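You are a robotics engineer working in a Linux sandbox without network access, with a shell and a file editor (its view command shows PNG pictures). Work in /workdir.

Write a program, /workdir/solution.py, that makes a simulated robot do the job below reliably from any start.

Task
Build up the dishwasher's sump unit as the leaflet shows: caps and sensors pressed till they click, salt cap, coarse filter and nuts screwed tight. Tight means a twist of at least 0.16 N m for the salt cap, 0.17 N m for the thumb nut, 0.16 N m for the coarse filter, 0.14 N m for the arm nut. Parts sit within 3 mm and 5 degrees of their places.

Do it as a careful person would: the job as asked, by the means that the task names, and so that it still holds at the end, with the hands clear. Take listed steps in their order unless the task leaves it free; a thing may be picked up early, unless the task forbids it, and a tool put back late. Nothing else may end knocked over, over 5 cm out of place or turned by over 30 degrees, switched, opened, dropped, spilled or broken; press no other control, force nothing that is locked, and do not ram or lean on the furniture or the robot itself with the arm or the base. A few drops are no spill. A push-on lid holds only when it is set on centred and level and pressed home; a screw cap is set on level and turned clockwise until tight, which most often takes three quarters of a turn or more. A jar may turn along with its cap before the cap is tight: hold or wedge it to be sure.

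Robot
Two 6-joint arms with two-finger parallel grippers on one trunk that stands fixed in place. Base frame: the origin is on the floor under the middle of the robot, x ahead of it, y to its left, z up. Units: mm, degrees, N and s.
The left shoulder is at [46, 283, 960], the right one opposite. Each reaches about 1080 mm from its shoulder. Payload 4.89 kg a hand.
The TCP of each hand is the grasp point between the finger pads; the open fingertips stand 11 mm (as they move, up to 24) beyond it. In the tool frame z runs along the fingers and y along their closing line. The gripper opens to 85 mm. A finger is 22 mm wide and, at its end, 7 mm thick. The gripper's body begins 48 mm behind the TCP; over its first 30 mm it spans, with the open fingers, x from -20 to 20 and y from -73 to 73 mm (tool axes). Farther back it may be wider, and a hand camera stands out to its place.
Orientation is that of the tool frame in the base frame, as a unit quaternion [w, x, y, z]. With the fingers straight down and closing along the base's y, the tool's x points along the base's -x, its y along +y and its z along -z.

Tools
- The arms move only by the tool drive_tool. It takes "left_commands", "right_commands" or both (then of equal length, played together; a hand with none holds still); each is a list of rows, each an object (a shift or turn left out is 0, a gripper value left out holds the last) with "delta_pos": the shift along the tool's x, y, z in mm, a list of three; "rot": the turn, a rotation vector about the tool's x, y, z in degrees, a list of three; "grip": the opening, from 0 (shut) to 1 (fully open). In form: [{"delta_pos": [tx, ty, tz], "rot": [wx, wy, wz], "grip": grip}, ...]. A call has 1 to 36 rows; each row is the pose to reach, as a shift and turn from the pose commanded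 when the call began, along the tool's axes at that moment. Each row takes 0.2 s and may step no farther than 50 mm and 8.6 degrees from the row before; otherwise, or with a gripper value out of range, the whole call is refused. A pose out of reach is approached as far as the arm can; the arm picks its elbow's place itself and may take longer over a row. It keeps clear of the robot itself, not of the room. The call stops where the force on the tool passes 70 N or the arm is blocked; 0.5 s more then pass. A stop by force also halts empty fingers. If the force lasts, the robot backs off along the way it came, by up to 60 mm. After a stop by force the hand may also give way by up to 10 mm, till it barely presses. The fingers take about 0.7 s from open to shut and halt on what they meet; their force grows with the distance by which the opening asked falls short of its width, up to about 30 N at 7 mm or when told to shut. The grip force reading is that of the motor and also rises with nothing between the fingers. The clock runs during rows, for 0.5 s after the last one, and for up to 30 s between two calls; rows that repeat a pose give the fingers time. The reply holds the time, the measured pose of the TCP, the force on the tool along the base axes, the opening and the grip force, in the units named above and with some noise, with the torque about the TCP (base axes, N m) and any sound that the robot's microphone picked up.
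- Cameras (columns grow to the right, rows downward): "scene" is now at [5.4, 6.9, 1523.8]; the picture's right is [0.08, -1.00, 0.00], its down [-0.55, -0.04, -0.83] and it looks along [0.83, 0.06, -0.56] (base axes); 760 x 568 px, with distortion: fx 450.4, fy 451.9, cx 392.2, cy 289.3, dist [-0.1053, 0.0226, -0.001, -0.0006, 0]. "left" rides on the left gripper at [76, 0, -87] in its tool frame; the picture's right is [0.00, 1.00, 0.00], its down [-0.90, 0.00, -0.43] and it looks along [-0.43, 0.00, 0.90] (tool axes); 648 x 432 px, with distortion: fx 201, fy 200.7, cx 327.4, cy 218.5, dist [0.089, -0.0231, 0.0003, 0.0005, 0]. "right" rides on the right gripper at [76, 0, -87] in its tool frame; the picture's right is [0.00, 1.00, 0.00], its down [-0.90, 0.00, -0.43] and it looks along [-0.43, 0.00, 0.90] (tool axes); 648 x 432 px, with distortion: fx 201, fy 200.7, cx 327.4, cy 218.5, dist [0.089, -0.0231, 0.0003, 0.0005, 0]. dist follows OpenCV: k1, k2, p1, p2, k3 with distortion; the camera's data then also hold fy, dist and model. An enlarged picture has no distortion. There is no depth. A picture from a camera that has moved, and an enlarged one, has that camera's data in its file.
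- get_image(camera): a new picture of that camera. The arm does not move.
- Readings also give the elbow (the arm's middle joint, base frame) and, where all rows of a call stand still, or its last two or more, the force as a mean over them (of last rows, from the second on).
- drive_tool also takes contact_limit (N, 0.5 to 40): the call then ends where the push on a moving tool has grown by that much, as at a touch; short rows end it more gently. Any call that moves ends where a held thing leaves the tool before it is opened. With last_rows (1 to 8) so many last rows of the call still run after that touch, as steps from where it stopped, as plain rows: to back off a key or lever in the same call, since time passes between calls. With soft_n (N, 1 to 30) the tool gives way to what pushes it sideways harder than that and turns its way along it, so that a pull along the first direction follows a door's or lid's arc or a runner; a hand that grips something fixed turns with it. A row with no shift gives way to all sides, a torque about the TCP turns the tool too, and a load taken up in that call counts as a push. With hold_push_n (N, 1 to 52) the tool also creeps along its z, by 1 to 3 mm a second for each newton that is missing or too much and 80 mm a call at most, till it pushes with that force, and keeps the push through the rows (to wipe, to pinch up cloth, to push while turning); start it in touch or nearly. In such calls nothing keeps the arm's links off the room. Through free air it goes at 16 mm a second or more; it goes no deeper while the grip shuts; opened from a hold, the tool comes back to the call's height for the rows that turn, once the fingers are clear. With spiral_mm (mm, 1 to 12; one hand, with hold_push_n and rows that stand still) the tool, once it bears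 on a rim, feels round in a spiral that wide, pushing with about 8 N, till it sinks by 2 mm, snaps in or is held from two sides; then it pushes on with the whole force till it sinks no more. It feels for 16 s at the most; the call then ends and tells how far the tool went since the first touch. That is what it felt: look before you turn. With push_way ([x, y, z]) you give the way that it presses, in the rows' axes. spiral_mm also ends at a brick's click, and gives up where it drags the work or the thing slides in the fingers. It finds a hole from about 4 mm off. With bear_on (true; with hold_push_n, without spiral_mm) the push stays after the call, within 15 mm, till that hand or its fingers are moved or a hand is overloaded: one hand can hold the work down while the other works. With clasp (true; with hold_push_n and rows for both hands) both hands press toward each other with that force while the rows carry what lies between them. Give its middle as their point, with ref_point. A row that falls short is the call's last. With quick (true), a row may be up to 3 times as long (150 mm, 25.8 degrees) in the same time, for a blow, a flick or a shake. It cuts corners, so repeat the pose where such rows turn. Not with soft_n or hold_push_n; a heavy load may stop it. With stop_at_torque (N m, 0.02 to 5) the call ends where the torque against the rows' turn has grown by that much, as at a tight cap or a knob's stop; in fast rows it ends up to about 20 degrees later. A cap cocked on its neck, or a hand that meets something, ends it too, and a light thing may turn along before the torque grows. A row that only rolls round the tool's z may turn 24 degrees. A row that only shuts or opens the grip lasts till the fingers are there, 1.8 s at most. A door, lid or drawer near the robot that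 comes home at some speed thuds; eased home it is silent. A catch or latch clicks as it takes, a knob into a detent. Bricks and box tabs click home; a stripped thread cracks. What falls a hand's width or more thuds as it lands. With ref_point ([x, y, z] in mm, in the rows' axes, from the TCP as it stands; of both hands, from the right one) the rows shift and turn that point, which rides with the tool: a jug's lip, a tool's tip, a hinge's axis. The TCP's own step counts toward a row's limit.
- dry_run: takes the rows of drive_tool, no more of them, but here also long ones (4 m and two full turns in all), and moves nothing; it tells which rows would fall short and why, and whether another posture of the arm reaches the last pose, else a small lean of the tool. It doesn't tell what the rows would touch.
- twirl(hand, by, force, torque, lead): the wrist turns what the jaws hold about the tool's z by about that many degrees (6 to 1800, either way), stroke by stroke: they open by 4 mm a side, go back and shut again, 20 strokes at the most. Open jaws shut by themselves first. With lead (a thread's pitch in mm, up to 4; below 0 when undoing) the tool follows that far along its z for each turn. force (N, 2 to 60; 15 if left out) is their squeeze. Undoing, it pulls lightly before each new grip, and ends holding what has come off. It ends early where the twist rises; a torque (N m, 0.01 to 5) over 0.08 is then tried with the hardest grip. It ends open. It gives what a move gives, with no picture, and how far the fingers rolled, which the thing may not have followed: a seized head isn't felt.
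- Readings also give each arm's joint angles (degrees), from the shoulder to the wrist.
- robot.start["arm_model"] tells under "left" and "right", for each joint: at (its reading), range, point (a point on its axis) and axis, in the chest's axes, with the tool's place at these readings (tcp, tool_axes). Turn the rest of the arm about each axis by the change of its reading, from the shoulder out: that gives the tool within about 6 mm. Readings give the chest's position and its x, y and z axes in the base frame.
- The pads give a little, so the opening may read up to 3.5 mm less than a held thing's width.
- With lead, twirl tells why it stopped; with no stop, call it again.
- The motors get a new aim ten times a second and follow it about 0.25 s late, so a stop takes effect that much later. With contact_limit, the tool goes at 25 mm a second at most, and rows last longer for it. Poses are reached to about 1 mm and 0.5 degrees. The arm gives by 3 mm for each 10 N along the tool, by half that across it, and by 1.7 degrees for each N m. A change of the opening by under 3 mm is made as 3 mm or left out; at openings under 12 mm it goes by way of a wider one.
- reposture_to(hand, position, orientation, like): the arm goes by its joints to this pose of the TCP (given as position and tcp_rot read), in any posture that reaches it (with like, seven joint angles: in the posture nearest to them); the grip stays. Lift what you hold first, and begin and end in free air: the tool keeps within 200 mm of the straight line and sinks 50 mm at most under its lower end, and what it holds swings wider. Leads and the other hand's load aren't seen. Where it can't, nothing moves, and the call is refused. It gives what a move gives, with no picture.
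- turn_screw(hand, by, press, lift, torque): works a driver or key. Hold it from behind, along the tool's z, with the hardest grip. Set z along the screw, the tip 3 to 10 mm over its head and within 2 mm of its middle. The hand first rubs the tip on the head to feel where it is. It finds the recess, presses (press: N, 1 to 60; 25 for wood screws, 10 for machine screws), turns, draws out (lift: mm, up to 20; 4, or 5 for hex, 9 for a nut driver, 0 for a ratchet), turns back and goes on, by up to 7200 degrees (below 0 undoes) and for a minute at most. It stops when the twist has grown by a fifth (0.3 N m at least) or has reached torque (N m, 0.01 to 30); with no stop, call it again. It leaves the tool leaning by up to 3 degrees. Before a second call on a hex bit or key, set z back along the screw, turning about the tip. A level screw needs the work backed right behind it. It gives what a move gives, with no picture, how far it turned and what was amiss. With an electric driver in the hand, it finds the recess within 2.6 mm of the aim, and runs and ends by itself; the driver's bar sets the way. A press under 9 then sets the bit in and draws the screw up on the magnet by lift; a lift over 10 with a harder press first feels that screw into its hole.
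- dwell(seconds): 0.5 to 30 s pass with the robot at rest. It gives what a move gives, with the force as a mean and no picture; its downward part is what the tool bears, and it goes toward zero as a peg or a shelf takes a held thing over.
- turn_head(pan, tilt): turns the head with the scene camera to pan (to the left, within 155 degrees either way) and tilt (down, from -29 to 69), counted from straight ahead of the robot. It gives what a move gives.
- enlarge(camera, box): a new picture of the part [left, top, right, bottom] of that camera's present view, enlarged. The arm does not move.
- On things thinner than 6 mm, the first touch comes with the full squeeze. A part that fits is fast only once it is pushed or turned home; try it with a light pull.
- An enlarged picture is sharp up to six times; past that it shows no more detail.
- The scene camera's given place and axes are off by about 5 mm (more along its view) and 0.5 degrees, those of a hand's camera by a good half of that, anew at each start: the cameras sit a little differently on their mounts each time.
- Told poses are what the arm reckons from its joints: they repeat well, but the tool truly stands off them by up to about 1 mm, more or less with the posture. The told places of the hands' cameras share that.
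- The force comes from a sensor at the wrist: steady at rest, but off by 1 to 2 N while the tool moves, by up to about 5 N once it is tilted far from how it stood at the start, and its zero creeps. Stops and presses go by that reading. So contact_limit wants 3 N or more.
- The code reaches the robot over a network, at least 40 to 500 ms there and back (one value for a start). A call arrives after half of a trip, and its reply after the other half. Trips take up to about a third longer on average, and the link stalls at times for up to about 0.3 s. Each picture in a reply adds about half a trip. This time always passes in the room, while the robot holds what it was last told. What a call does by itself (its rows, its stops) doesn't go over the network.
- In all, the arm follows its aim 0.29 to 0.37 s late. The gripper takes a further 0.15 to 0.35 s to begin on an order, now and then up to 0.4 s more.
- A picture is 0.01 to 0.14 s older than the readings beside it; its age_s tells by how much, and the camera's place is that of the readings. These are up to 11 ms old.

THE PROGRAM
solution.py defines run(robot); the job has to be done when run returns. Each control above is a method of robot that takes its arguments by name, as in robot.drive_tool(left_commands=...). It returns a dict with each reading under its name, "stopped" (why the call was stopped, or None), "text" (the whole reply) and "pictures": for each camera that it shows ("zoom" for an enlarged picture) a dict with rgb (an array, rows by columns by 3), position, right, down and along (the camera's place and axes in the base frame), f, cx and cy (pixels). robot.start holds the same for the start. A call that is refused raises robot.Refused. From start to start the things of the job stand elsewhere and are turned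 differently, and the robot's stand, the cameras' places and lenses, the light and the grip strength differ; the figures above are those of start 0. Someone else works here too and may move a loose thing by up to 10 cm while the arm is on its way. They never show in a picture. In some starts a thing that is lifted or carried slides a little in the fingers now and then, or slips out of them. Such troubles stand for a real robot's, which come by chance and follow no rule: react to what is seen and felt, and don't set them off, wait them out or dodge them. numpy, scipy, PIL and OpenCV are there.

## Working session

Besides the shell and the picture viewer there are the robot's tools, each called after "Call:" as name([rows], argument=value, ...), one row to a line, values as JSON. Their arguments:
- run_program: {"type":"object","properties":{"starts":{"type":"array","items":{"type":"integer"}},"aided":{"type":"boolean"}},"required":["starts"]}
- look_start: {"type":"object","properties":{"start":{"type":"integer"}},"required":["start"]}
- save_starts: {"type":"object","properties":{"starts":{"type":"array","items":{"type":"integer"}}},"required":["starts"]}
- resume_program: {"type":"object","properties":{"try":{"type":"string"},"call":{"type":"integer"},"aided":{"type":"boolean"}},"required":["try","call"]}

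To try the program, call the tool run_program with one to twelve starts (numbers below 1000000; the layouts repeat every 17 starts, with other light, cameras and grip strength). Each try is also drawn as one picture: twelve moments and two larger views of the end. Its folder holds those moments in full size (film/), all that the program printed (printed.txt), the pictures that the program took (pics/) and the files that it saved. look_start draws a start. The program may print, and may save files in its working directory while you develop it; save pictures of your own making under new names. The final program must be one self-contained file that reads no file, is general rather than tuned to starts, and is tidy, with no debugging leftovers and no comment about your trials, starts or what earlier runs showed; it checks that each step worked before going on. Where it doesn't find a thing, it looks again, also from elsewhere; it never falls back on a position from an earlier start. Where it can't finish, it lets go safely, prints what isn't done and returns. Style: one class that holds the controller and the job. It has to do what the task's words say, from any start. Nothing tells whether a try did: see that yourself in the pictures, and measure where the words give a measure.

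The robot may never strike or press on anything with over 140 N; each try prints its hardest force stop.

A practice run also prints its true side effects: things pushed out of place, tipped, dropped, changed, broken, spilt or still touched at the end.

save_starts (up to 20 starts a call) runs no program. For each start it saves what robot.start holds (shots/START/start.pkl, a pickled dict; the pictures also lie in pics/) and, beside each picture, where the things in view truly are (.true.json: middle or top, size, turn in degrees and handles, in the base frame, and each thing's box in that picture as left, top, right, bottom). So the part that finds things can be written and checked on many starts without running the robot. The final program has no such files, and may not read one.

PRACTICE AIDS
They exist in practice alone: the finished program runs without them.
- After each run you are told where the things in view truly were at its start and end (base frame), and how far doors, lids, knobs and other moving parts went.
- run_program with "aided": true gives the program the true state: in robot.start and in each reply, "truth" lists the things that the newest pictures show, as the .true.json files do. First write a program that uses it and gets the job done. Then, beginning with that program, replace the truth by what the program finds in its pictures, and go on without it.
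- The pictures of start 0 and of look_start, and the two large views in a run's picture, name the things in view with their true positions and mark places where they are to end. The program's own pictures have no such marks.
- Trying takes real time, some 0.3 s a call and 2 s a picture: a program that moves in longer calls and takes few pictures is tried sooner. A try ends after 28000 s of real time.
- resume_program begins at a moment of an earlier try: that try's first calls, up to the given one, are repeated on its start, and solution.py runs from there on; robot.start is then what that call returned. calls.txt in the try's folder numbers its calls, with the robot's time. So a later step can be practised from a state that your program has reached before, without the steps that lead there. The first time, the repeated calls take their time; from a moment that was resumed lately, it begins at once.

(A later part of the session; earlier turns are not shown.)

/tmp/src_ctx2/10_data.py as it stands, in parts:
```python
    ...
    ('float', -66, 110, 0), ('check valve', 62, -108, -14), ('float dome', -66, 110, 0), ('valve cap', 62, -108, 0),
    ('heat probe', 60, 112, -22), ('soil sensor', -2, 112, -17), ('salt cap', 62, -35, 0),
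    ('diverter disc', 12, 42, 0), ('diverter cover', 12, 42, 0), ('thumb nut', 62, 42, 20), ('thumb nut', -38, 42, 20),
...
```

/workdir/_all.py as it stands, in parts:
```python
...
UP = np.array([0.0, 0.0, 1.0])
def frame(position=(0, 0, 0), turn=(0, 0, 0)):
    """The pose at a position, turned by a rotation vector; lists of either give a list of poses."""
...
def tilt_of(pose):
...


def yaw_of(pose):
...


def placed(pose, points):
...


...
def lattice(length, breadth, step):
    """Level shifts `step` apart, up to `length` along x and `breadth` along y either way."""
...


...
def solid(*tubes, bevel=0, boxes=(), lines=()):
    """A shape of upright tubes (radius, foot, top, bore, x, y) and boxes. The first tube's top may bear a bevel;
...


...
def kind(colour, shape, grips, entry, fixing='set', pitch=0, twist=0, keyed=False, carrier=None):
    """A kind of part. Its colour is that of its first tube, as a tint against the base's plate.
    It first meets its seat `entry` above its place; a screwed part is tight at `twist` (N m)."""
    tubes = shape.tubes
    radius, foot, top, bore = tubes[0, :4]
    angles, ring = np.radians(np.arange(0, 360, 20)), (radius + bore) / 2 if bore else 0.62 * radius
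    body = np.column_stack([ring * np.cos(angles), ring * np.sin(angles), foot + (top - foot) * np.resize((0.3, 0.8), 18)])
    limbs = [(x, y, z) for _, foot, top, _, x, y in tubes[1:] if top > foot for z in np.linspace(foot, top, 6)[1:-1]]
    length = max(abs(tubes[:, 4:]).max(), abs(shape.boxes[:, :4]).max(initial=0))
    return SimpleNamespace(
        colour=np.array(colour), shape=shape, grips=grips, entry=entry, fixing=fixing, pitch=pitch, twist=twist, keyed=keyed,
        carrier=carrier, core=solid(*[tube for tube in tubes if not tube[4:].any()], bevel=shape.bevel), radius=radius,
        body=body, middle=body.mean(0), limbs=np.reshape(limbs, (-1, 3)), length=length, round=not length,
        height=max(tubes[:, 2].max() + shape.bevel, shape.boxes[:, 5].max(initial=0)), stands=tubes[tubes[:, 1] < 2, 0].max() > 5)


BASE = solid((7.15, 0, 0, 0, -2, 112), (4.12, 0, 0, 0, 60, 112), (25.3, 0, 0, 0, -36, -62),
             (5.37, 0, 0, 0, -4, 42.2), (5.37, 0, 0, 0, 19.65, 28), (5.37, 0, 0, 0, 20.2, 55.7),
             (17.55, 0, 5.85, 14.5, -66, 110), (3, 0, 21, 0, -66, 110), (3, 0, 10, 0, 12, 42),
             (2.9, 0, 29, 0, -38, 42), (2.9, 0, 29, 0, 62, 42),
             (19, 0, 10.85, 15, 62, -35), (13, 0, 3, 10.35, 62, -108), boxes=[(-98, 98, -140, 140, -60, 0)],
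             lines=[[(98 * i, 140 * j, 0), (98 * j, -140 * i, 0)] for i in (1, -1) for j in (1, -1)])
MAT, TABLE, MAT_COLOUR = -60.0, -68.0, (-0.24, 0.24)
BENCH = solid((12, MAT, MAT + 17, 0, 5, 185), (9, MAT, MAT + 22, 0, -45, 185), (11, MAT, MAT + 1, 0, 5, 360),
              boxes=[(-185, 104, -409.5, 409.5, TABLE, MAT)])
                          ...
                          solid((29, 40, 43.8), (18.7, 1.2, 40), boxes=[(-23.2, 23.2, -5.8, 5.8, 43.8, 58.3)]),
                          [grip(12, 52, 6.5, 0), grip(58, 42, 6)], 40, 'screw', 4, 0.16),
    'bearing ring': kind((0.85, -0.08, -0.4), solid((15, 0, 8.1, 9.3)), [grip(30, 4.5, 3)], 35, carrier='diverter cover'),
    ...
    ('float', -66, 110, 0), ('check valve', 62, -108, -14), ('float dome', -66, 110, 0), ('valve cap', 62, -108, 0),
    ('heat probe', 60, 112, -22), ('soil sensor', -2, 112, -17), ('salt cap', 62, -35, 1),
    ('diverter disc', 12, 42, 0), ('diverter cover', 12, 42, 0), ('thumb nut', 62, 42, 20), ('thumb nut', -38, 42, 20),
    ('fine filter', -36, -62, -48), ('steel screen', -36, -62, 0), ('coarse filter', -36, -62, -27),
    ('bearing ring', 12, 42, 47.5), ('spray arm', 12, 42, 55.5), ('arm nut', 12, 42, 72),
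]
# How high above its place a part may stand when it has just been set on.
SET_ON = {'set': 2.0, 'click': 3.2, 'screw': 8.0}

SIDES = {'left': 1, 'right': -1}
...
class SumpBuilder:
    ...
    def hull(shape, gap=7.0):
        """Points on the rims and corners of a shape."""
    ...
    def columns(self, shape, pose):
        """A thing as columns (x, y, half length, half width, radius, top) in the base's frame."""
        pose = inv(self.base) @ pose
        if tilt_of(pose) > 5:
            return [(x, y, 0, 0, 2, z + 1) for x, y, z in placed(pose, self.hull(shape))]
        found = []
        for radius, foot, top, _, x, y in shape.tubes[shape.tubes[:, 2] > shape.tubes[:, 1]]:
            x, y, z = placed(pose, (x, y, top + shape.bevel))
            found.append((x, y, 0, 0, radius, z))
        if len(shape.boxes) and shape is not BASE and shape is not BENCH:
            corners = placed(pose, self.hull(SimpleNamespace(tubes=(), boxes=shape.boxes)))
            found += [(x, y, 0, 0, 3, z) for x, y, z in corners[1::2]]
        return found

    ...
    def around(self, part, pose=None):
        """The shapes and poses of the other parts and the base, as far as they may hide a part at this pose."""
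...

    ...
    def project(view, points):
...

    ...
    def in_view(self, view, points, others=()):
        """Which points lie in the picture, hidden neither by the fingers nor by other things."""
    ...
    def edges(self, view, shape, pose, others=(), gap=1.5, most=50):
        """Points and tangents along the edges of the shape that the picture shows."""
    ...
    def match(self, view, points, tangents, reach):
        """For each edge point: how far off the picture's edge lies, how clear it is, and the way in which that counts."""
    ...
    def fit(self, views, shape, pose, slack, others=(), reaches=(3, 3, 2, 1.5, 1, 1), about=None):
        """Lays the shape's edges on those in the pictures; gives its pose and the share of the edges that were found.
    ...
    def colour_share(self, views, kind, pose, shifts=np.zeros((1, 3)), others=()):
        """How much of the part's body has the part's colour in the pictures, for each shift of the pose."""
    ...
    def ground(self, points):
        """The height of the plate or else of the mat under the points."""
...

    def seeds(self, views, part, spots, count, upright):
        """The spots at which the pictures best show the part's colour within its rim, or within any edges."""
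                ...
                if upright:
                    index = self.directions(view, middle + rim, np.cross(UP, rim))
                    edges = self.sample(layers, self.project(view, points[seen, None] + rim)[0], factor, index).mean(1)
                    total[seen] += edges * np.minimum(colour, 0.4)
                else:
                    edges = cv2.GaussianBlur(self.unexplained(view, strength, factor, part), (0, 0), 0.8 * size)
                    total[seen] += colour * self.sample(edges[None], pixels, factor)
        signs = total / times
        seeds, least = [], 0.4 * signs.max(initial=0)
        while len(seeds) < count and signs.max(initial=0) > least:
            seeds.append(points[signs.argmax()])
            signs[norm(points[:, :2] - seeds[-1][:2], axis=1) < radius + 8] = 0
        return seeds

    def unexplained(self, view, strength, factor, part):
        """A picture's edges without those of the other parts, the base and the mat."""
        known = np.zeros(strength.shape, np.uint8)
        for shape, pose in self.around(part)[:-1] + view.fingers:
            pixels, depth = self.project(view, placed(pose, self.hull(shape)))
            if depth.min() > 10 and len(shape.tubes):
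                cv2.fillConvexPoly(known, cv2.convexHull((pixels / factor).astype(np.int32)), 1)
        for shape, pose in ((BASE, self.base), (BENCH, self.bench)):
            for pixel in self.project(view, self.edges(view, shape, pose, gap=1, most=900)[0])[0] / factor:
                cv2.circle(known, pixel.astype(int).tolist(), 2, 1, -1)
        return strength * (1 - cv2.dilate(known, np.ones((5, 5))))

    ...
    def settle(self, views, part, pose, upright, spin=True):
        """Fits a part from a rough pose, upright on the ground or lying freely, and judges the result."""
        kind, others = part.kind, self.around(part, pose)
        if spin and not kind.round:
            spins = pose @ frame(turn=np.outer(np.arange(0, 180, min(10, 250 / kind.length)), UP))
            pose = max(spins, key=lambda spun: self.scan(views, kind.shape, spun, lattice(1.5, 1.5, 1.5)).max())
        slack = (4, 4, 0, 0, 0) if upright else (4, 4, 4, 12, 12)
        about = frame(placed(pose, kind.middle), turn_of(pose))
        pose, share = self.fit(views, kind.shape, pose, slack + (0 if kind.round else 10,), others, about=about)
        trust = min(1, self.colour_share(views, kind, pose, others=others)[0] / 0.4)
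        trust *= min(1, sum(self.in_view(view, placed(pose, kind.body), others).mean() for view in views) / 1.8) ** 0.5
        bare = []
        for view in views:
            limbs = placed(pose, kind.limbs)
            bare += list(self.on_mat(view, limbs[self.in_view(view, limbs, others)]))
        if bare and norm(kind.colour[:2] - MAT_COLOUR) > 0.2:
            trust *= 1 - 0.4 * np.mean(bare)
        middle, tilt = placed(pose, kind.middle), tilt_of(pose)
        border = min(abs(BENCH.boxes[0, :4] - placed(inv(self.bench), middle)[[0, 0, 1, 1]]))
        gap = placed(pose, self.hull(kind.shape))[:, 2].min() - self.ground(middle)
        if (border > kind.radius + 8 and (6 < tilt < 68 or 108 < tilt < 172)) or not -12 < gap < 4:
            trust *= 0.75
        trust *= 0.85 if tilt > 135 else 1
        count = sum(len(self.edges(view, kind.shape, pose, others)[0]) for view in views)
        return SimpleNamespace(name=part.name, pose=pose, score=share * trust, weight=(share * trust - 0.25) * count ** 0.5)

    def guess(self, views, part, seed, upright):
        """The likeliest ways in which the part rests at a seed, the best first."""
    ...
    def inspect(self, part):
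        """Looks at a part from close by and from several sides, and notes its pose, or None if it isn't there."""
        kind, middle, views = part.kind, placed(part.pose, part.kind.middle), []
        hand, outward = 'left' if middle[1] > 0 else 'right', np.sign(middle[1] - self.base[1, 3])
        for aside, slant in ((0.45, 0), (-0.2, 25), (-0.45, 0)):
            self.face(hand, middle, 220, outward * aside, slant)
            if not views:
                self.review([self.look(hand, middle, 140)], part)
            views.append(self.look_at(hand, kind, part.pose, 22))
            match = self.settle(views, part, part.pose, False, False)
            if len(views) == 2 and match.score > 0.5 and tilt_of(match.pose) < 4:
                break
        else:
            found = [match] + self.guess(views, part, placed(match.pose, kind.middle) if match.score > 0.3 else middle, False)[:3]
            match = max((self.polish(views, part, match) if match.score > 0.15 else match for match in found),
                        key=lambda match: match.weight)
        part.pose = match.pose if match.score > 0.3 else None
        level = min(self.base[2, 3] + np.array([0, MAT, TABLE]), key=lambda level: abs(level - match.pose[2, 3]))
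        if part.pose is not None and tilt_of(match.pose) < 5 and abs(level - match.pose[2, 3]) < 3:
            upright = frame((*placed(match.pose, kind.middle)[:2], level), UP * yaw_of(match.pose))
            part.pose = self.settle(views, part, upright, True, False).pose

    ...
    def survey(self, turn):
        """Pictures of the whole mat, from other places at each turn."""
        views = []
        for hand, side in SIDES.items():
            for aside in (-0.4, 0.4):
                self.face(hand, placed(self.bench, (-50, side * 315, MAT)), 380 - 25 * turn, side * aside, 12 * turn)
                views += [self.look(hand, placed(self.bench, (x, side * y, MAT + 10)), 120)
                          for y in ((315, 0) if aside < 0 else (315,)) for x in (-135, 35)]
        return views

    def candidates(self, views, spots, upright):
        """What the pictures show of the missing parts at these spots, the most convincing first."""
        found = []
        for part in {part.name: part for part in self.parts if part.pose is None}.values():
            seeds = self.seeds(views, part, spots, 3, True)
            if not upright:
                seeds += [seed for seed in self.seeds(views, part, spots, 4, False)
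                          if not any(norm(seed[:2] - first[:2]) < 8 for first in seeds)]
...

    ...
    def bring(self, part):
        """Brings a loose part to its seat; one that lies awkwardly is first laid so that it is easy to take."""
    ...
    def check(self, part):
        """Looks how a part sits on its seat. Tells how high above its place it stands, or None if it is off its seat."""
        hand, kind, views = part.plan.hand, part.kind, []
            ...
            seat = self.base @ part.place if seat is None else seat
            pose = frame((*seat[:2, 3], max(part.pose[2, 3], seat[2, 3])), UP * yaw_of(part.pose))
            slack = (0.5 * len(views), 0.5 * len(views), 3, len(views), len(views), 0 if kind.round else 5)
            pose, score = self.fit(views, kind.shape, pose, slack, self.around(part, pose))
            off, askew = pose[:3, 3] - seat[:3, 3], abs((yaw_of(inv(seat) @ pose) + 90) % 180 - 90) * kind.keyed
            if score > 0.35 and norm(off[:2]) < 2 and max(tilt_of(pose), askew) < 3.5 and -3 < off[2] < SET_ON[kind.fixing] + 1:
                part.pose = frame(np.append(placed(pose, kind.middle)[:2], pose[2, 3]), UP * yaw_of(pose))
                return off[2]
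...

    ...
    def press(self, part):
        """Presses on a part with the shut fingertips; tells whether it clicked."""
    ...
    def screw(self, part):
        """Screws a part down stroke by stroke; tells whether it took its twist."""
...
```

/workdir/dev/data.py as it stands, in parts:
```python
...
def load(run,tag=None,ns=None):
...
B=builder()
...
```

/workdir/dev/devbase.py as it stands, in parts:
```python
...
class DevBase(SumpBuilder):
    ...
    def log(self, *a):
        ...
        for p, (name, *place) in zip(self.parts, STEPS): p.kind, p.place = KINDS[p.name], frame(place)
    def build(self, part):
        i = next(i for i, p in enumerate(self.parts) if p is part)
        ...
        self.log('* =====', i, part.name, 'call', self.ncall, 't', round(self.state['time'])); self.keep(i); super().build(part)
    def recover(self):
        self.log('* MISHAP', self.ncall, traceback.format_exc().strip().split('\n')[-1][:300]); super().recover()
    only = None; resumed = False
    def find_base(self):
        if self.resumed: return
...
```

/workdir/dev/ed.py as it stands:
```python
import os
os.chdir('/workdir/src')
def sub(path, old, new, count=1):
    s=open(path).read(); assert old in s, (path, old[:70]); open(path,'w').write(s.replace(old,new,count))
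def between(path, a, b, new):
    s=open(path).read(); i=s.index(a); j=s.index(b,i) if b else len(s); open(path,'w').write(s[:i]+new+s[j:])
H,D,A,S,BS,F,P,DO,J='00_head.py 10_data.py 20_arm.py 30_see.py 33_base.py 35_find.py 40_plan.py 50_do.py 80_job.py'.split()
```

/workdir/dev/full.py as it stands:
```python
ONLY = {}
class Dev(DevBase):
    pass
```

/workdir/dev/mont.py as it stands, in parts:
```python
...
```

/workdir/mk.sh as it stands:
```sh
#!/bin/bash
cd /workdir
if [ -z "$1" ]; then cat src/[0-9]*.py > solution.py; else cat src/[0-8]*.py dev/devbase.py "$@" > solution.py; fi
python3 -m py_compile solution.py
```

View /tmp/m.png

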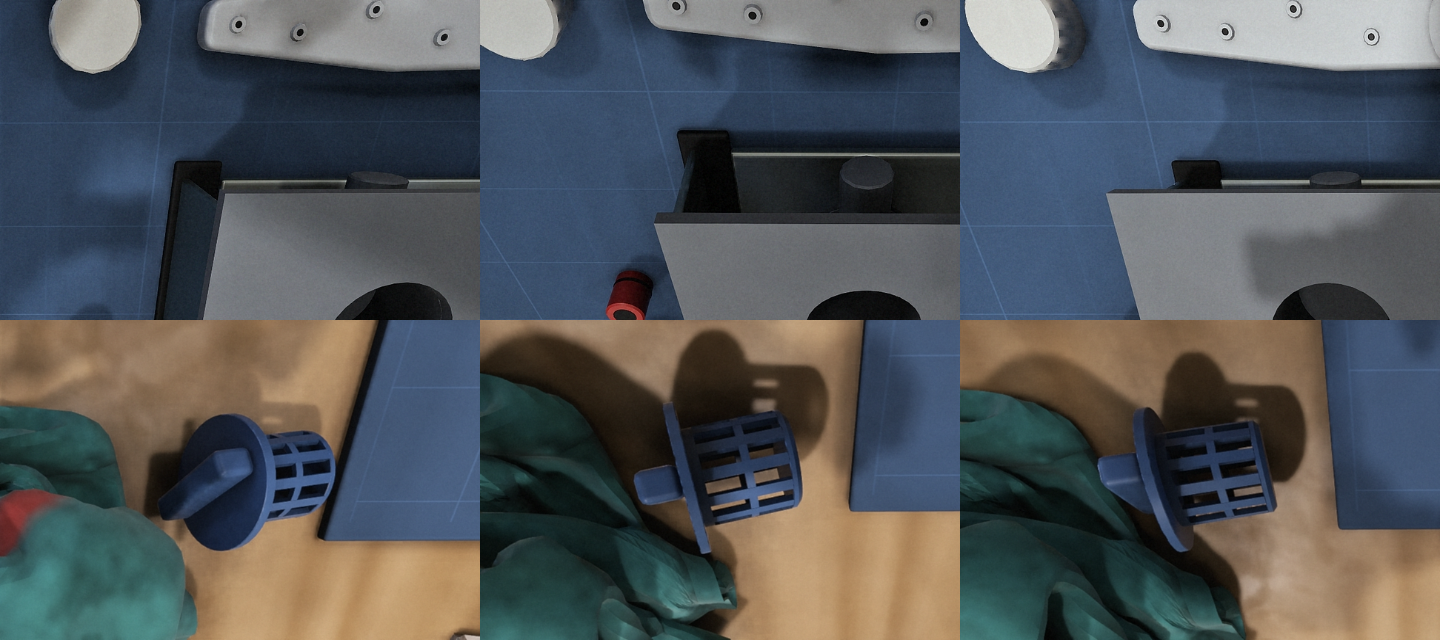

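```bash
cd /workdir; export OMP_NUM_THREADS=1; cat > /tmp/a.py <<'E'
import sys; sys.path.insert(0,'/workdir/dev')
from data import *
def setup(v,b=B):
    b.base,b.bench,b.grey=v.base,v.bench,v.grey
    for p,(n,q,s) in zip(b.parts,v.parts): p.pose,p.on_seat=q,s
st=load('015_start9',ns=[89])[0]; setup(st)
true=load('015_start9',ns=[120])[0].parts[13][1]
part=B.parts[13]; part.pose=None
mid=placed(true,part.kind.middle)
ims=[]
for ns in (range(18,30),range(76,88),range(104,116)):
    vs=load('015_start9',ns=list(ns))
    spots = placed(B.bench, lattice(190, 520, 3) + (-50, 0, 0)); spots=spots[B.ground(spots)<B.base[2,3]]
    for up in (True,False):
        print(up,[(placed(inv(B.base),s)).round() for s in B.seeds(vs,part,spots,8,up)])
    print('true',placed(inv(B.base),mid), B.settle(vs,part,true,False,False).score, [(round(m.score,2),placed(inv(B.base),placed(m.pose,part.kind.middle)).round(),round(tilt_of(m.pose))) for m in B.guess(vs,part,mid,False)[:3]])
    ims+= [cv2.resize(v.rgb[:,:,::-1],(360,240)) for v in vs if B.in_view(v,mid[None])[0]]
ims=(ims+[ims[0]*0]*8)[:8]
cv2.imwrite('/tmp/m.png',np.vstack([np.hstack(ims[:4]),np.hstack(ims[4:])]))
E
python3 /tmp/a.py
```

```text
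True [array([-150., -349.,  -16.]), array([ -18., -334.,  -16.]), array([  45., -214.,  -16.]), array([  51., -466.,  -16.]), array([-102.,  344.,  -16.]), array([-54., 380., -16.]), array([-147., -193.,  -16.]), array([  9., 260., -16.])]
False [array([-87., 206., -18.]), array([-117., -154.,  -18.]), array([-96., 170., -48.]), array([   6., -229.,  -18.]), array([ 48., 197., -48.]), array([-120., -115.,  -48.]), array([ -15., -262.,  -48.]), array([  75., -469.,  -48.])]
true [  74.47 -476.45  -40.84] 0.6071193293203835 [(np.float64(0.42), array([  72., -477.,  -40.]), 105), (np.float64(0.32), array([  73., -474.,  -41.]), 88), (np.float64(0.3), array([  71., -476.,  -39.]), 74)]
True [array([-144., -349.,  -16.]), array([ -18., -334.,  -16.]), array([  45., -214.,  -16.]), array([-87., 203., -16.]), array([  63., -445.,  -16.]), array([-147., -193.,  -16.]), array([-111.,  347.,  -16.]), array([-42., 203., -16.])]
False [array([-93., 209., -18.]), array([-117., -157.,  -18.]), array([-129.,  200.,  -18.]), array([-81., 173., -48.]), array([ 57., 185., -48.]), array([-120., -118.,  -48.]), array([-54., 215., -48.]), array([-120.,  164.,  -48.])]
true [  74.47 -476.45  -40.84] 0.5956979632257982 [(np.float64(0.44), array([  73., -477.,  -41.]), 104), (np.float64(0.32), array([  71., -476.,  -39.]), 74), (np.float64(0.29), array([  73., -474.,  -41.]), 88)]
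True [array([ -24., -334.,  -16.]), array([-150., -349.,  -16.]), array([  57., -445.,  -16.]), array([-63., 380., -16.]), array([-51., 203., -16.]), array([-15., 281., -16.]), array([-126.,  350.,  -16.]), array([  36., -178.,  -16.])]
False [array([-117., -115.,  -48.]), array([-84., 191., -48.]), array([-126., -151.,  -18.]), array([  57., -463.,  -18.]), array([ -42., -172.,  -48.]), array([-120.,  182.,  -48.]), array([ 63., 179., -48.]), array([-108.,   -1.,  -48.])]
true [  74.47 -476.45  -40.84] 0.5116175810526138 [(np.float64(0.51), array([  73., -477.,  -40.]), 76), (np.float64(0.3), array([  73., -476.,  -41.]), 103), (np.float64(0.27), array([  73., -475.,  -40.]), 89)]
```

View /tmp/m.png

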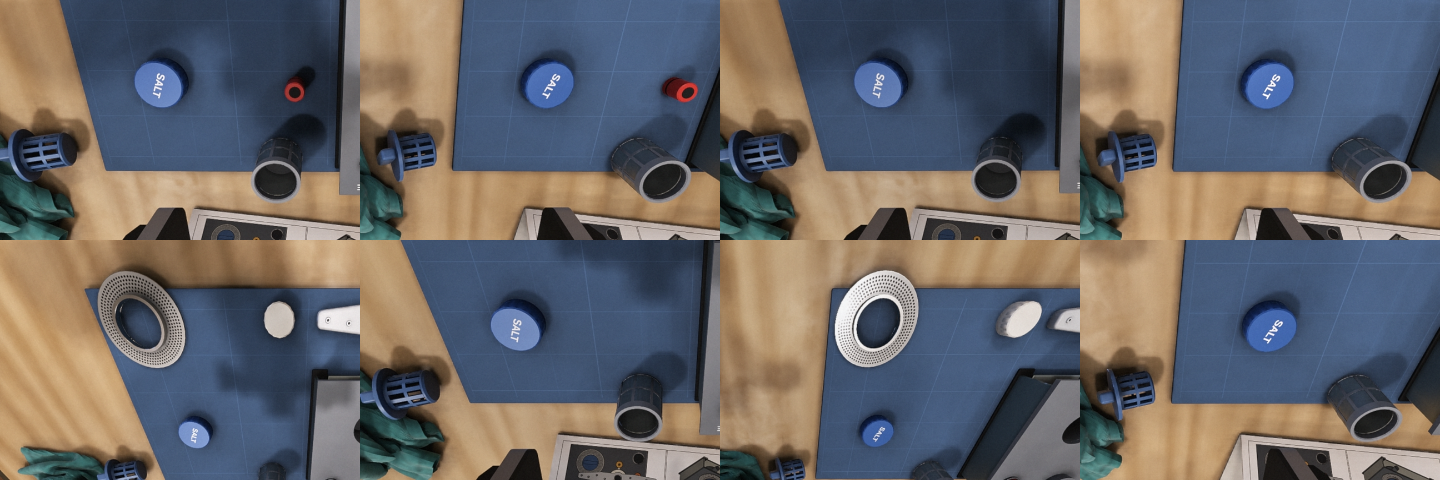

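```bash
cd /workdir; cat runs/015*/log.txt | grep '^\* inspect' | sed -E 's/\* inspect (.*) v[0-9]+-[0-9]+ .*-> (None|.*\] t([0-9.]+)).* s([0-9.]+)\/.*/\1|\3|\4/' | awk -F'|' '{k=$1 ($2+0>1?" tilted":($2==""?" none":"")); a[k]=a[k] " " $3} END {for(k in a) print k ":" a[k]}' | sort; ls runs/014_start1; head -30 runs/014_start1/log.txt | cut -c1-150
```

```text
arm nut tilted: 0.85 0.84
arm nut: 0.83 0.88 0.89 0.88
bearing ring tilted: 0.91 0.91
bearing ring: 0.90 0.95 0.93 0.95
check valve: 0.91 0.92 0.86 0.91
coarse filter none: 0.29 0.20 0.29 0.25
coarse filter tilted: 0.37 0.71 0.73
coarse filter: 0.70 0.70 0.69 0.70 0.70
diverter cover: 0.64 0.67 0.66 0.69
diverter disc: 0.88 0.92 0.91 0.91
fine filter: 0.69 0.66 0.77 0.74
float dome: 0.88 0.92 0.88 0.88
float: 0.88 0.89 0.88 0.88
heat probe tilted: 0.66 0.67 0.71 0.76 0.63 0.62 0.69 0.75
heat probe: 0.78 0.80
salt cap tilted: 0.89 0.89
salt cap: 0.83 0.83 0.83 0.80
soil sensor: 0.86 0.87 0.85 0.87
spray arm: 0.83 0.80 0.77 0.77
steel screen: 0.48 0.47 0.46 0.47 0.48 0.48 0.46 0.47
thumb nut tilted: 0.71 0.70 0.82 0.83
thumb nut: 0.81 0.81 0.84 0.86 0.84 0.82 0.84 0.85
valve cap none: 0.00
valve cap: 0.86 0.85 0.90 0.91 0.90 0.90
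calls.txt
err.txt
film
film.png
log.txt
pics
printed.txt
solution.py
truth.pkl
v
#1 t3 3.3s r drive10  p[ 480.1 -469.9 1080.3] F[-0.1, 0.4, 0.6] T[-0.08, 0.02, -0.01] w85.1/0.0  
#2 t5 2.5s l drive6  p[ 479.9  469.7 1080. ] F[-0.2, 0.1, 0.5] T[0.0, -0.03, -0.01] w85.1/0.0  
#3 t6 1.4s r turn_0 {'pan': 0, 'tilt': 42} p[ 480.1 -470.  1080.3] F[-0.3, 0.2, 0.1] T[-0.07, -0.01, 0.01] w85.1/0.1  
#6 t11 4.6s l drive13  p[789.8 170.2 957.7] F[0.2, 0.0, 0.2] T[0.02, 0.02, 0.01] w85.1/0.1  
#9 t15 4.0s l drive9  p[810.4 170.5 917.9] F[-0.1, 0.5, 0.1] T[-0.06, -0.01, 0.0] w85.1/0.0  
#12 t18 3.1s l drive10  p[860.1 171.3 917.5] F[-1.6, 0.8, 0.6] T[-0.05, -0.18, -0.06] w85.1/0.0  
#15 t22 3.8s l drive10  p[809.9 171.1 917.7] F[0.3, 0.3, 0.0] T[-0.02, 0.03, -0.01] w85.1/0.1  
   fit base v[3, 4, 5, 6, 7, 8, 9, 10] d[ 0. -0.  0.] r[-0. -0.  0.] score 0.88 at [ 0.88 -0.64  2.4 ]
cal 0.8798076548054526 [880.88 149.36 810.4 ] [ 0.06 -0.07  0.19]
#18 t26 3.8s l drive11  p[ 848.8  312.7 1043.5] F[-0.2, 0.0, -0.2] T[0.01, -0.05, -0.01] w85.1/0.1  
#23 t30 2.6s l drive9  p[ 849.   617.3 1043.6] F[-0.3, -0.3, 0.0] T[0.06, -0.09, -0.02] w85.1/0.1  
#26 t33 2.9s l drive8  p[981.2 491.4 859. ] F[-0.4, -0.1, 0.0] T[0.06, -0.07, 0.0] w85.1/0.0  
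#28 t35 1.8s l drive5  p[961.8 643.7 862.6] F[-0.8, 0.4, 0.1] T[-0.01, -0.11, -0.06] w85.1/0.0  
#30 t38 3.2s l drive7  p[794.5 499.6 854.9] F[-0.1, 0.0, 0.0] T[0.0, -0.03, -0.03] w85.1/0.1  
#32 t40 2.1s l drive5  p[794.8 651.  855.6] F[0.1, 0.0, 0.1] T[-0.01, -0.02, -0.03] w85.1/0.0  
#34 t43 4.8s l drive12  p[ 480.5  470.7 1080.8] F[-0.1, 0.0, 0.1] T[0.02, -0.04, -0.02] w85.1/0.0  
#35 t48 5.0s r drive18  p[759.7 106.5 961.1] F[-0.4, 0.3, -0.4] T[-0.05, -0.06, 0.01] w85.1/0.1  
#38 t51 3.4s r drive9  p[777.5 103.9 923.1] F[-0.2, 0.1, 0.0] T[-0.04, -0.01, -0.01] w85.1/0.0  
#41 t55 3.4s r drive10  p[860.6 129.  922.5] F[-0.5, -0.1, 0.7] T[-0.01, 0.02, -0.01] w85.1/0.2  
#44 t58 2.9s r drive10  p[776.8 103.5 922.4] F[0.5, 0.0, 0.0] T[-0.02, 0.11, 0.01] w85.1/0.1  
   fit base v[21, 22, 23, 24, 25, 26, 27, 28] d[ 0. -0.  0.] r[-0. -0.  0.] score 0.40 at [ 0.76  0.06 -0.4 ]
cal 0.3976603725000595 [881.63 149.42 810.  ] [-0.13 -0.6   0.44]
#47 t62 3.8s r drive8  p[ 800.1  -15.7 1043.8] F[-0.6, 0.5, -0.3] T[-0.07, -0.05, -0.04] w85.1/0.1  
#52 t66 2.9s r drive9  p[ 851.8 -319.5 1045.2] F[-0.1, 0.6, 0.3] T[-0.12, 0.0, 0.0] w85.1/0.1  
#55 t69 4.1s r drive12  p[ 481.4 -471.4 1081.7] F[0.4, 0.6, -0.1] T[-0.09, 0.09, 0.01] w85.1/0.1  
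```

```bash
cd /workdir; export OMP_NUM_THREADS=1; grep 'inspect steel' runs/015_start[04]/log.txt | cut -c1-90; cat > /tmp/a.py <<'E'
import sys; sys.path.insert(0,'/workdir/dev')
from data import *
def setup(v,b=B):
    b.base,b.bench,b.grey=v.base,v.bench,v.grey
    for p,(n,q,s) in zip(b.parts,v.parts): p.pose,p.on_seat=q,s
ims=[]
for run in ('015_start0','015_start4'):
    vs=load(run,tag='inspect steel')[-3:]; setup(vs[-1]); part=B.parts[12]
    m=B.settle(vs,part,part.pose,False,False); print(m.score, B.fit(vs,part.kind.shape,m.pose,np.zeros(6),reaches=(1,))[1], B.colour_share(vs,part.kind,m.pose))
    for v in vs[:2]:
        im=cv2.resize(v.rgb[:,:,::-1],None,fx=1.1,fy=1.1)
        pts,tg=B.edges(v,part.kind.shape,m.pose); off,w,_=B.match(v,pts,tg,1)
        for u,h in zip(B.project(v,pts)[0],w*np.exp(-(off/.6)**2)): cv2.circle(im,tuple((u*1.1).round().astype(int)),2,(0,int(255*h),int(255*(1-h))),-1)
        ims.append(im)
cv2.imwrite('/tmp/m.png',np.vstack([np.hstack(ims[:2]),np.hstack(ims[2:])]))
E
python3 /tmp/a.py
```

```text
runs/015_start0/log.txt:* inspect steel screen v31-33 [-118.1 -367.5  -60. ] t0.0 y-0 -> [
runs/015_start0/log.txt:* inspect steel screen v169-171 [-117.3 -366.5  -60. ] t0.0 y0 -> 
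runs/015_start4/log.txt:* inspect steel screen v34-36 [-171.8 -340.2  -60. ] t0.0 y-0 -> [
runs/015_start4/log.txt:* inspect steel screen v189-191 [-172.7 -339.5  -60. ] t0.0 y-0 ->
0.4728694164293893 0.7317803919936348 [0.79]
0.4741680655699299 0.7216889648666884 [0.73]
```

View /tmp/m.png

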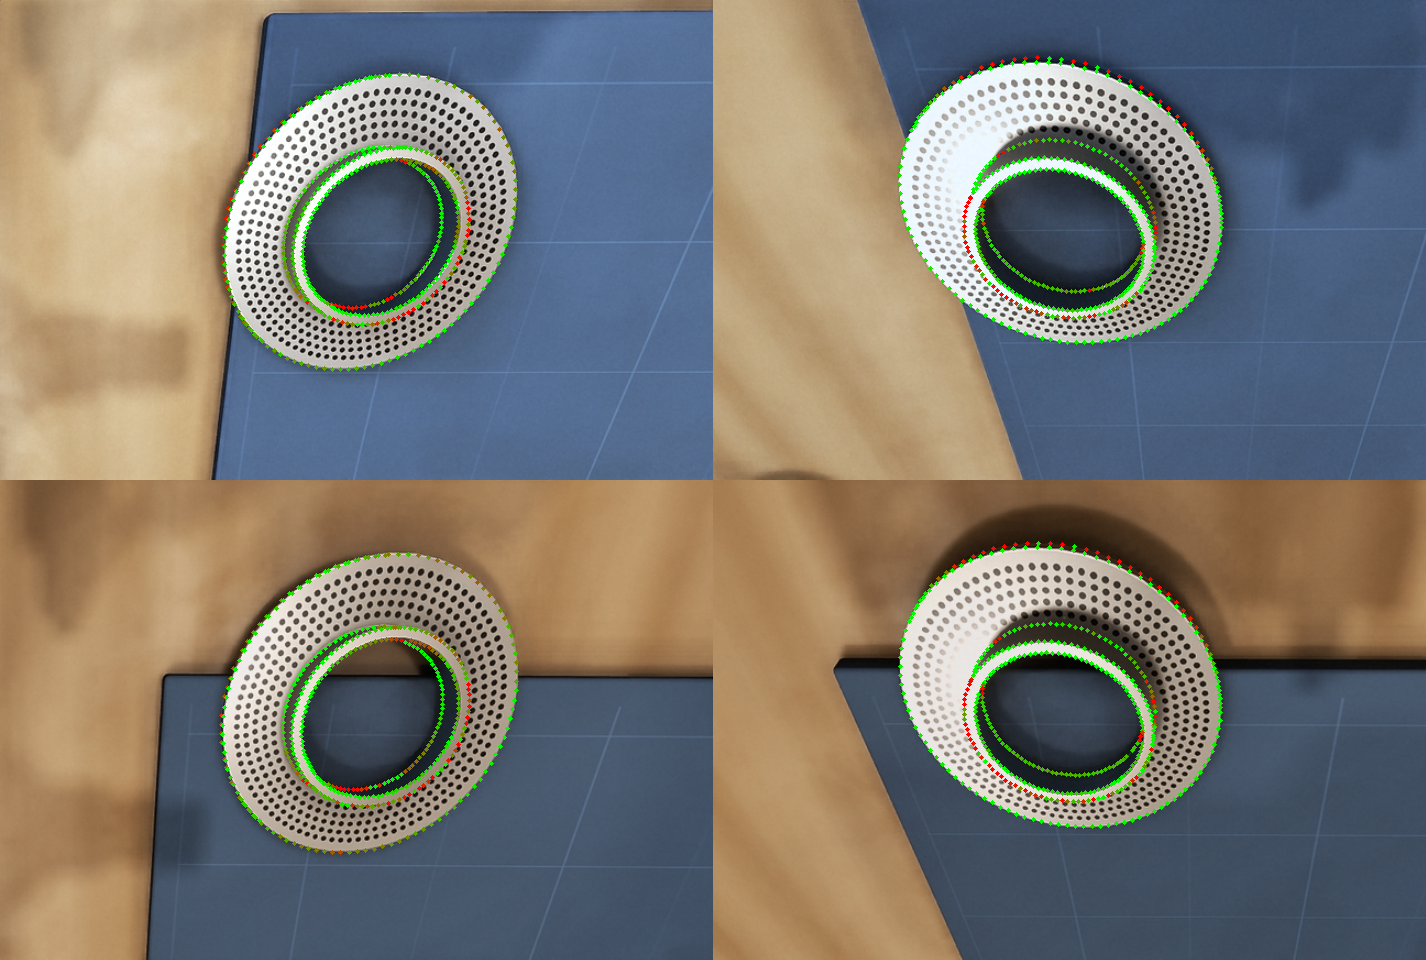

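```bash
cd /workdir; cat > /tmp/e.py <<'E'
exec(open('/workdir/dev/ed.py').read())
sub(H,"for _, foot, top, _, x, y in tubes[1:] if top > foot for z in np.linspace(foot, top, 6)[1:-1]]","for _, foot, top, bore, x, y in tubes[1:] if top > foot and bore < 5\n             for z in np.linspace(foot, top, 6)[1:-1]]")
sub(F,"part.pose = match.pose if match.score > 0.3 else None","part.pose = match.pose if match.score > 0.45 else None")
sub(F,"seeds, least = [], 0.4 * signs.max(initial=0)","seeds, least = [], 0.3 * signs.max(initial=0)")
sub(F,"""        found = []
        for part in {part.name: part for part in self.parts if part.pose is None}.values():
""","""        found, missing = [], {part.name: part for part in self.parts if part.pose is None}
        for part in missing.values():
""")
sub(F,"self.seeds(views, part, spots, 4, False)","self.seeds(views, part, spots, max(4, 12 // len(missing)), False)")
sub(F,"""        known = np.zeros(strength.shape, np.uint8)
        for shape, pose in self.around(part)[:-1] + view.fingers:
            pixels, depth = self.project(view, placed(pose, self.hull(shape)))
            if depth.min() > 10 and len(shape.tubes):
                cv2.fillConvexPoly(known, cv2.convexHull((pixels / factor).astype(np.int32)), 1)
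""","""        known = np.zeros(strength.shape, np.uint8)
        outlines = [(placed(self.base, self.hull(STAND)), 1), (placed(self.base, BASE.lines[:, 0]), 0)]
        for points, value in outlines + [(placed(pose, self.hull(shape)), 1) for shape, pose in self.around(part)[:-1]]:
            pixels, depth = self.project(view, points)
            if depth.min() > 10:
                cv2.fillConvexPoly(known, cv2.convexHull((pixels / factor).astype(np.int32)), value)
""")
sub(D,"BENCH = solid(","STAND = solid(boxes=[(-104, 104, -150, 150, MAT, MAT + 6), (-98, 98, -140, 140, MAT, 0)])\nBENCH = solid(")
sub(F,"        trust *= 0.85 if tilt > 135 else 1\n","        trust *= (0.85 if tilt > 135 else 1) * (0.5 if gap < -20 else 1)\n")
sub(F,"for y in ((315, 0) if aside < 0 else (315,)) for x","for y in (315 + 40 * turn, 0)[:1 + (aside < 0)] for x")
sub(F,"lattice(190, 520, 3)","lattice(190 + 30 * turn, 520, 3)")
sub(D,"40, 'screw', 4, 0.16)","40, 'screw', 6, 0.16)")
sub(D,"('salt cap', 62, -35, 1)","('salt cap', 62, -35, 0)")
sub(D,"('arm nut', 12, 42, 72)","('arm nut', 12, 42, 71.5)")
sub(D,"'screw': 8.0}","'screw': 8.5}")
sub(DO,"""            pose = frame((*seat[:2, 3], max(part.pose[2, 3], seat[2, 3])), UP * yaw_of(part.pose))
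            slack = (0.5 * len(views), 0.5 * len(views), 3, len(views), len(views), 0 if kind.round else 5)
            pose, score = self.fit(views, kind.shape, pose, slack, self.around(part, pose))
""","""            slack = (0.5 * len(views), 0.5 * len(views), 3, len(views), len(views), 0 if kind.round else 5)
            poses = frame([(*seat[:2, 3], height) for height in (part.pose[2, 3], seat[2, 3])], UP * yaw_of(part.pose))
            pose, score = max((self.fit(views, kind.shape, pose, slack, self.around(part, pose)) for pose in poses),
                              key=lambda entry: entry[1])
""")
between(J,"    def build(self, part):",None,'''    def advance(self, part):
        """Checks how far a part has got and takes its next step."""
        height = self.check(part) if part.on_seat else None
        if height is None:
            self.sounds = ''
            self.bring(part)
        elif height < 2.5 and (part.fast or part.kind.fixing == 'set'):
            part.done = True
        elif part.kind.fixing == 'set':
            part.on_seat = False
        else:
            part.fast = self.press(part) if part.kind.fixing == 'click' else self.screw(part)

    def attempt(self, step, *arguments):
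        """Tells whether a step ran to its end, and prints what went wrong if it didn't."""
        try:
            step(*arguments)
        except (RuntimeError, self.robot.Refused) as trouble:
            print('Trouble: %s.' % trouble)
            return False
        return True

    def free_hands(self):
        return any(self.attempt(self.recover) for _ in range(3))

    def build(self, part):
        """Brings a part to its seat, fastens it there and checks it, in as many attempts as that takes."""
        for _ in range(14):
            if not self.attempt(self.advance, part) and not self.free_hands():
                break
            if part.done:
                return
        raise RuntimeError('the %s could not be fitted' % part.name)

    def build_all(self):
        self.find_base()
        self.attempt(self.find_parts)
        for part in self.parts:
            self.build(part)

    def work(self):
        if not self.attempt(self.build_all) and self.base is not None:
            self.free_hands()
        for hand in SIDES:
            self.attempt(self.park, hand)
        undone = [part.name for part in self.parts if not part.done]
        print('Not done: %s.' % ', '.join(undone) if undone else 'The sump unit is built.')
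''')
E
python3 /tmp/e.py; python3 - <<'E'
p='/workdir/dev/devbase.py'; s=open(p).read()
s=s.replace("""    def recover(self):
        self.log('* MISHAP', self.ncall, traceback.format_exc().strip().split('\\n')[-1][:300]); super().recover()
""","""    def attempt(self, step, *a):
        def logged():
            try: step(*a)
            except Exception as e: self.log('* MISHAP', self.ncall, str(e)[:300]); raise
        return super().attempt(logged)
""")
open(p,'w').write(s)
E
grep -n MISHAP dev/devbase.py; export OMP_NUM_THREADS=1; cat > /tmp/a.py <<'E'
import sys; sys.path.insert(0,'/workdir/dev')
from data import *
def setup(v,b=B):
    b.base,b.bench,b.grey=v.base,v.bench,v.grey
    for p,(n,q,s) in zip(b.parts,v.parts): p.pose,p.on_seat=q,s
st=load('015_start9',ns=[89])[0]; setup(st)
true=load('015_start9',ns=[120])[0].parts[13][1]
part=B.parts[13]; part.pose=None
mid=placed(true,part.kind.middle)
for ns in (range(18,30),range(76,88),range(104,116)):
    vs=load('015_start9',ns=list(ns))
    spots = placed(B.bench, lattice(190, 520, 3) + (-50, 0, 0)); spots=spots[B.ground(spots)<B.base[2,3]]
    print([(placed(inv(B.base),s)).round() for s in B.seeds(vs,part,spots,12,False)])
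    t=time.time(); print([(round(m.score,2),placed(inv(B.base),placed(m.pose,part.kind.middle)).round(),round(tilt_of(m.pose))) for m in B.candidates(vs,spots,False)],time.time()-t)
E
python3 /tmp/a.py
```

```text
99:            except Exception as e: self.log('* MISHAP', self.ncall, str(e)[:300]); raise
[array([-87., 206., -18.]), array([-117., -154.,  -18.]), array([-96., 170., -48.]), array([   6., -229.,  -18.]), array([ 48., 197., -48.]), array([-120., -115.,  -48.]), array([ -15., -262.,  -48.]), array([  75., -469.,  -48.]), array([-132.,  158.,  -48.]), array([-51., 215., -48.]), array([-138.,  251.,  -48.]), array([-81., 326., -48.])]
[(np.float64(0.27), array([-116., -156.,  -39.]), 89), (np.float64(0.21), array([-98., 162., -31.]), 90)] 22.311015367507935
[array([-93., 209., -18.]), array([-117., -157.,  -18.]), array([-129.,  200.,  -18.]), array([-81., 173., -48.]), array([ 57., 185., -48.]), array([-120., -118.,  -48.]), array([-54., 215., -48.]), array([-120.,  164.,  -48.]), array([  75., -469.,  -48.]), array([ -15., -265.,  -48.]), array([-81., 326., -48.]), array([ -81., -166.,  -48.])]
[(np.float64(0.27), array([-133.,  199.,  -30.]), 87), (np.float64(0.24), array([-116., -158.,  -40.]), 89), (np.float64(0.22), array([-87., 198., -32.]), 104), (np.float64(0.21), array([-149., -339.,  -31.]), 60)] 20.473509311676025
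[array([-117., -115.,  -48.]), array([-84., 191., -48.]), array([-126., -151.,  -18.]), array([  57., -463.,  -18.]), array([ -42., -172.,  -48.]), array([-120.,  182.,  -48.]), array([ 63., 179., -48.]), array([-108.,   -1.,  -48.]), array([-111.,   86.,  -48.]), array([-111.,  -76.,  -48.]), array([ -66., -202.,  -18.]), array([  -3., -175.,  -48.])]
[(np.float64(0.38), array([  70., -473.,  -37.]), 75), (np.float64(0.24), array([  70., -451.,  -28.]), 60), (np.float64(0.21), array([-152., -343.,  -32.]), 60)] 22.453092098236084Traceback (most recent call last):
  File "/tmp/e.py", line 2, in <module>
    sub(H,"for _, foot, top, _, x, y in tubes[1:] if top > foot for z in np.linspace(foot, top, 6)[1:-1]]","for _, foot, top, bore, x, y in tubes[1:] if top > foot and bore < 5\n             for z in np.linspace(foot, top, 6)[1:-1]]")
    ~~~^^^^^^^^^^^^^^^^^^^^^^^^^^^^^^^^^^^^^^^^^^^^^^^^^^^^^^^^^^^^^^^^^^^^^^^^^^^^^^^^^^^^^^^^^^^^^^^^^^^^^^^^^^^^^^^^^^^^^^^^^^^^^^^^^^^^^^^^^^^^^^^^^^^^^^^^^^^^^^^^^^^^^^^^^^^^^^^^^^^^^^^^^^^^^^^^^^^^^^^^^^^^^^^^^^^^^^^^^^^^^^^^^^^
  File "<string>", line 4, in sub
AssertionError: ('00_head.py', 'for _, foot, top, _, x, y in tubes[1:] if top > foot for z in np.linsp')
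```

```bash
cd /workdir; export OMP_NUM_THREADS=1; sed -i '2s/^sub(H,/sub(D,/' /tmp/e.py; python3 /tmp/e.py && python3 /tmp/a.py
```

```text
[array([-78., 203., -48.]), array([-126., -154.,  -48.]), array([   6., -229.,  -18.]), array([ -15., -262.,  -48.]), array([  75., -469.,  -48.]), array([ 48., 197., -48.]), array([-138.,  251.,  -48.]), array([-132.,  158.,  -48.]), array([-81., 326., -48.]), array([-159.,  185.,  -48.]), array([-123., -115.,  -48.]), array([-105.,  230.,  -48.])]
[(np.float64(0.41), array([  73., -476.,  -40.]), 104), (np.float64(0.34), array([-116., -124.,  -41.]), 89), (np.float64(0.26), array([-67., 215., -30.]), 87), (np.float64(0.2), array([-109.,  218.,  -41.]), 90), (np.float64(0.2), array([-116., -148.,  -36.]), 92)] 36.7801718711853
[array([-84., 215., -18.]), array([-120.,  206.,  -18.]), array([-120., -154.,  -18.]), array([-93., 179., -48.]), array([  75., -469.,  -48.]), array([-129.,  170.,  -48.]), array([-156.,  215.,  -48.]), array([ 54., 197., -48.]), array([ -15., -265.,  -48.]), array([-81., 326., -48.]), array([-45., 218., -48.]), array([  21., -256.,  -48.])]
[(np.float64(0.41), array([  72., -477.,  -40.]), 75), (np.float64(0.3), array([-117.,  178.,  -30.]), 91), (np.float64(0.29), array([-116.,  196.,  -31.]), 89), (np.float64(0.25), array([-116., -142.,  -30.]), 89), (np.float64(0.24), array([ 66., 191., -29.]), 92), (np.float64(0.23), array([-156.,  217.,  -35.]), 90), (np.float64(0.23), array([-86., 219., -35.]), 89), (np.float64(0.21), array([-149., -339.,  -31.]), 60)] 37.45856046676636
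[array([-84., 194., -48.]), array([  57., -463.,  -18.]), array([-135.,  200.,  -18.]), array([-84., 323., -48.]), array([-105., -259.,  -48.]), array([ -51., -196.,  -18.]), array([-129., -139.,  -18.]), array([-54., 218., -48.]), array([ -69., -244.,  -48.]), array([  81., -493.,  -48.]), array([-126.,  164.,  -48.]), array([-132., -232.,  -18.])]
[(np.float64(0.38), array([  70., -473.,  -37.]), 75), (np.float64(0.27), array([-138.,  200.,  -31.]), 87), (np.float64(0.24), array([  70., -451.,  -28.]), 60), (np.float64(0.23), array([-142., -245.,  -32.]), 92), (np.float64(0.22), array([-92., 200., -35.]), 87), (np.float64(0.21), array([-152., -343.,  -32.]), 60), (np.float64(0.21), array([  70., -480.,  -30.]), 60), (np.float64(0.2), array([ -72., -241.,  -35.]), 74)] 41.380470514297485
```

```bash
cd /workdir; export OMP_NUM_THREADS=1; ./mk.sh dev/full.py; timeout 280 python3 dev/mock.py 0 & timeout 280 python3 dev/mock.py 6; wait
```

```text
Trouble: there is no room to take the float.
Trouble: there is no room to take the float.
Trouble: there is no room to take the float.
Trouble: there is no room to take the float.
Trouble: there is no room to take the float.
Trouble: there is no room to take the float.
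Trouble: there is no room to take the float.
Trouble: there is no room to take the float.
Trouble: there is no room to take the float.
Trouble: there is no room to take the float.
Trouble: there is no room to take the float.
Trouble: there is no room to take the float.
Trouble: there is no room to take the float.
Trouble: the float could not be fitted.
Not done: float, check valve, float dome, valve cap, heat probe, soil sensor, salt cap, diverter disc, diverter cover, thumb nut, thumb nut, fine filter, steel screen, coarse filter, bearing ring, spray arm, arm nut.
6 sim time 147.60000000000002 ok
Trouble: there is no room to take the float.
Trouble: there is no room to take the float.
Trouble: there is no room to take the float.
Trouble: there is no room to take the float.
Trouble: there is no room to take the float.
Trouble: there is no room to take the float.
Trouble: there is no room to take the float.
Trouble: there is no room to take the float.
Trouble: there is no room to take the float.
Trouble: there is no room to take the float.
Trouble: there is no room to take the float.
Trouble: there is no room to take the float.
Trouble: there is no room to take the float.
Trouble: the float could not be fitted.
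Not done: float, check valve, float dome, valve cap, heat probe, soil sensor, salt cap, diverter disc, diverter cover, thumb nut, thumb nut, fine filter, steel screen, coarse filter, bearing ring, spray arm, arm nut.
0 sim time 146.8 ok
```

```bash
cd /workdir; grep '^\*' /tmp/mock/000_start0/log.txt | head; diff <(sed -n '1,1330p' /tmp/sol_015.py) <(sed -n '1,1340p' solution.py) | head -60
```

```text
* parts heat probe [-67.8 192.5 -53.2] t86.7 y-2; thumb nut [-55.7 415.5 -64.2] t36.1 y-1; fine filter [ -95.2 -226.2  -59. ] t2.6 y0; bearing ring [-194.1  399.   -64.4] t19.5 y-1
* ===== 0 float call 0 t 0
* inspect float v2-3 [-97.8 186.8 -60. ] t0.0 y-0 -> [-97.8 186.8 -60. ] t0.0 y-0 s0.80/0.80 cpu0
* plan left grip28 open38 lean0 merit11.3 tipz7.5 take0 put0 goal [-66. 110.   0.] t0.0 y20 
* lower 4 -4.0 
* check float v10 None [-66. 110.  -4.] t0.0 y20 
* inspect float v12-13 [-66. 110.  -4.] t0.0 y20 -> [-66. 110. -60.] t0.0 y20 s0.80/0.80 cpu0
* plan None 
* plan None 
* plan None 
79c79,80
<     limbs = [(x, y, z) for _, foot, top, _, x, y in tubes[1:] if top > foot for z in np.linspace(foot, top, 6)[1:-1]]
---
>     limbs = [(x, y, z) for _, foot, top, bore, x, y in tubes[1:] if top > foot and bore < 5
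>              for z in np.linspace(foot, top, 6)[1:-1]]
94a96
> STAND = solid(boxes=[(-104, 104, -150, 150, MAT, MAT + 6), (-98, 98, -140, 140, MAT, 0)])
123c125
<                           [grip(12, 52, 6.5, 0), grip(58, 42, 6)], 40, 'screw', 4, 0.16),
---
>                           [grip(12, 52, 6.5, 0), grip(58, 42, 6)], 40, 'screw', 6, 0.16),
137c139
<     ('heat probe', 60, 112, -22), ('soil sensor', -2, 112, -17), ('salt cap', 62, -35, 1),
---
>     ('heat probe', 60, 112, -22), ('soil sensor', -2, 112, -17), ('salt cap', 62, -35, 0),
140c142
<     ('bearing ring', 12, 42, 47.5), ('spray arm', 12, 42, 55.5), ('arm nut', 12, 42, 72),
---
>     ('bearing ring', 12, 42, 47.5), ('spray arm', 12, 42, 55.5), ('arm nut', 12, 42, 71.5),
144c146
< SET_ON = {'set': 2.0, 'click': 3.2, 'screw': 8.0}
---
> SET_ON = {'set': 2.0, 'click': 3.2, 'screw': 8.5}
751c753
<         seeds, least = [], 0.4 * signs.max(initial=0)
---
>         seeds, least = [], 0.3 * signs.max(initial=0)
760,763c762,766
<         for shape, pose in self.around(part)[:-1] + view.fingers:
<             pixels, depth = self.project(view, placed(pose, self.hull(shape)))
<             if depth.min() > 10 and len(shape.tubes):
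<                 cv2.fillConvexPoly(known, cv2.convexHull((pixels / factor).astype(np.int32)), 1)
---
>         outlines = [(placed(self.base, self.hull(STAND)), 1), (placed(self.base, BASE.lines[:, 0]), 0)]
>         for points, value in outlines + [(placed(pose, self.hull(shape)), 1) for shape, pose in self.around(part)[:-1]]:
>             pixels, depth = self.project(view, points)
>             if depth.min() > 10:
>                 cv2.fillConvexPoly(known, cv2.convexHull((pixels / factor).astype(np.int32)), value)
802c805
<         trust *= 0.85 if tilt > 135 else 1
---
>         trust *= (0.85 if tilt > 135 else 1) * (0.5 if gap < -20 else 1)
848c851
<         part.pose = match.pose if match.score > 0.3 else None
---
>         part.pose = match.pose if match.score > 0.45 else None
870c873
<                           for y in ((315, 0) if aside < 0 else (315,)) for x in (-135, 35)]
---
>                           for y in (315 + 40 * turn, 0)[:1 + (aside < 0)] for x in (-135, 35)]
875,876c878,879
<         found = []
<         for part in {part.name: part for part in self.parts if part.pose is None}.values():
---
>         found, missing = [], {part.name: part for part in self.parts if part.pose is None}
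>         for part in missing.values():
879c882
<                 seeds += [seed for seed in self.seeds(views, part, spots, 4, False)
---
>                 seeds += [seed for seed in self.seeds(views, part, spots, max(4, 12 // len(missing)), False)
```

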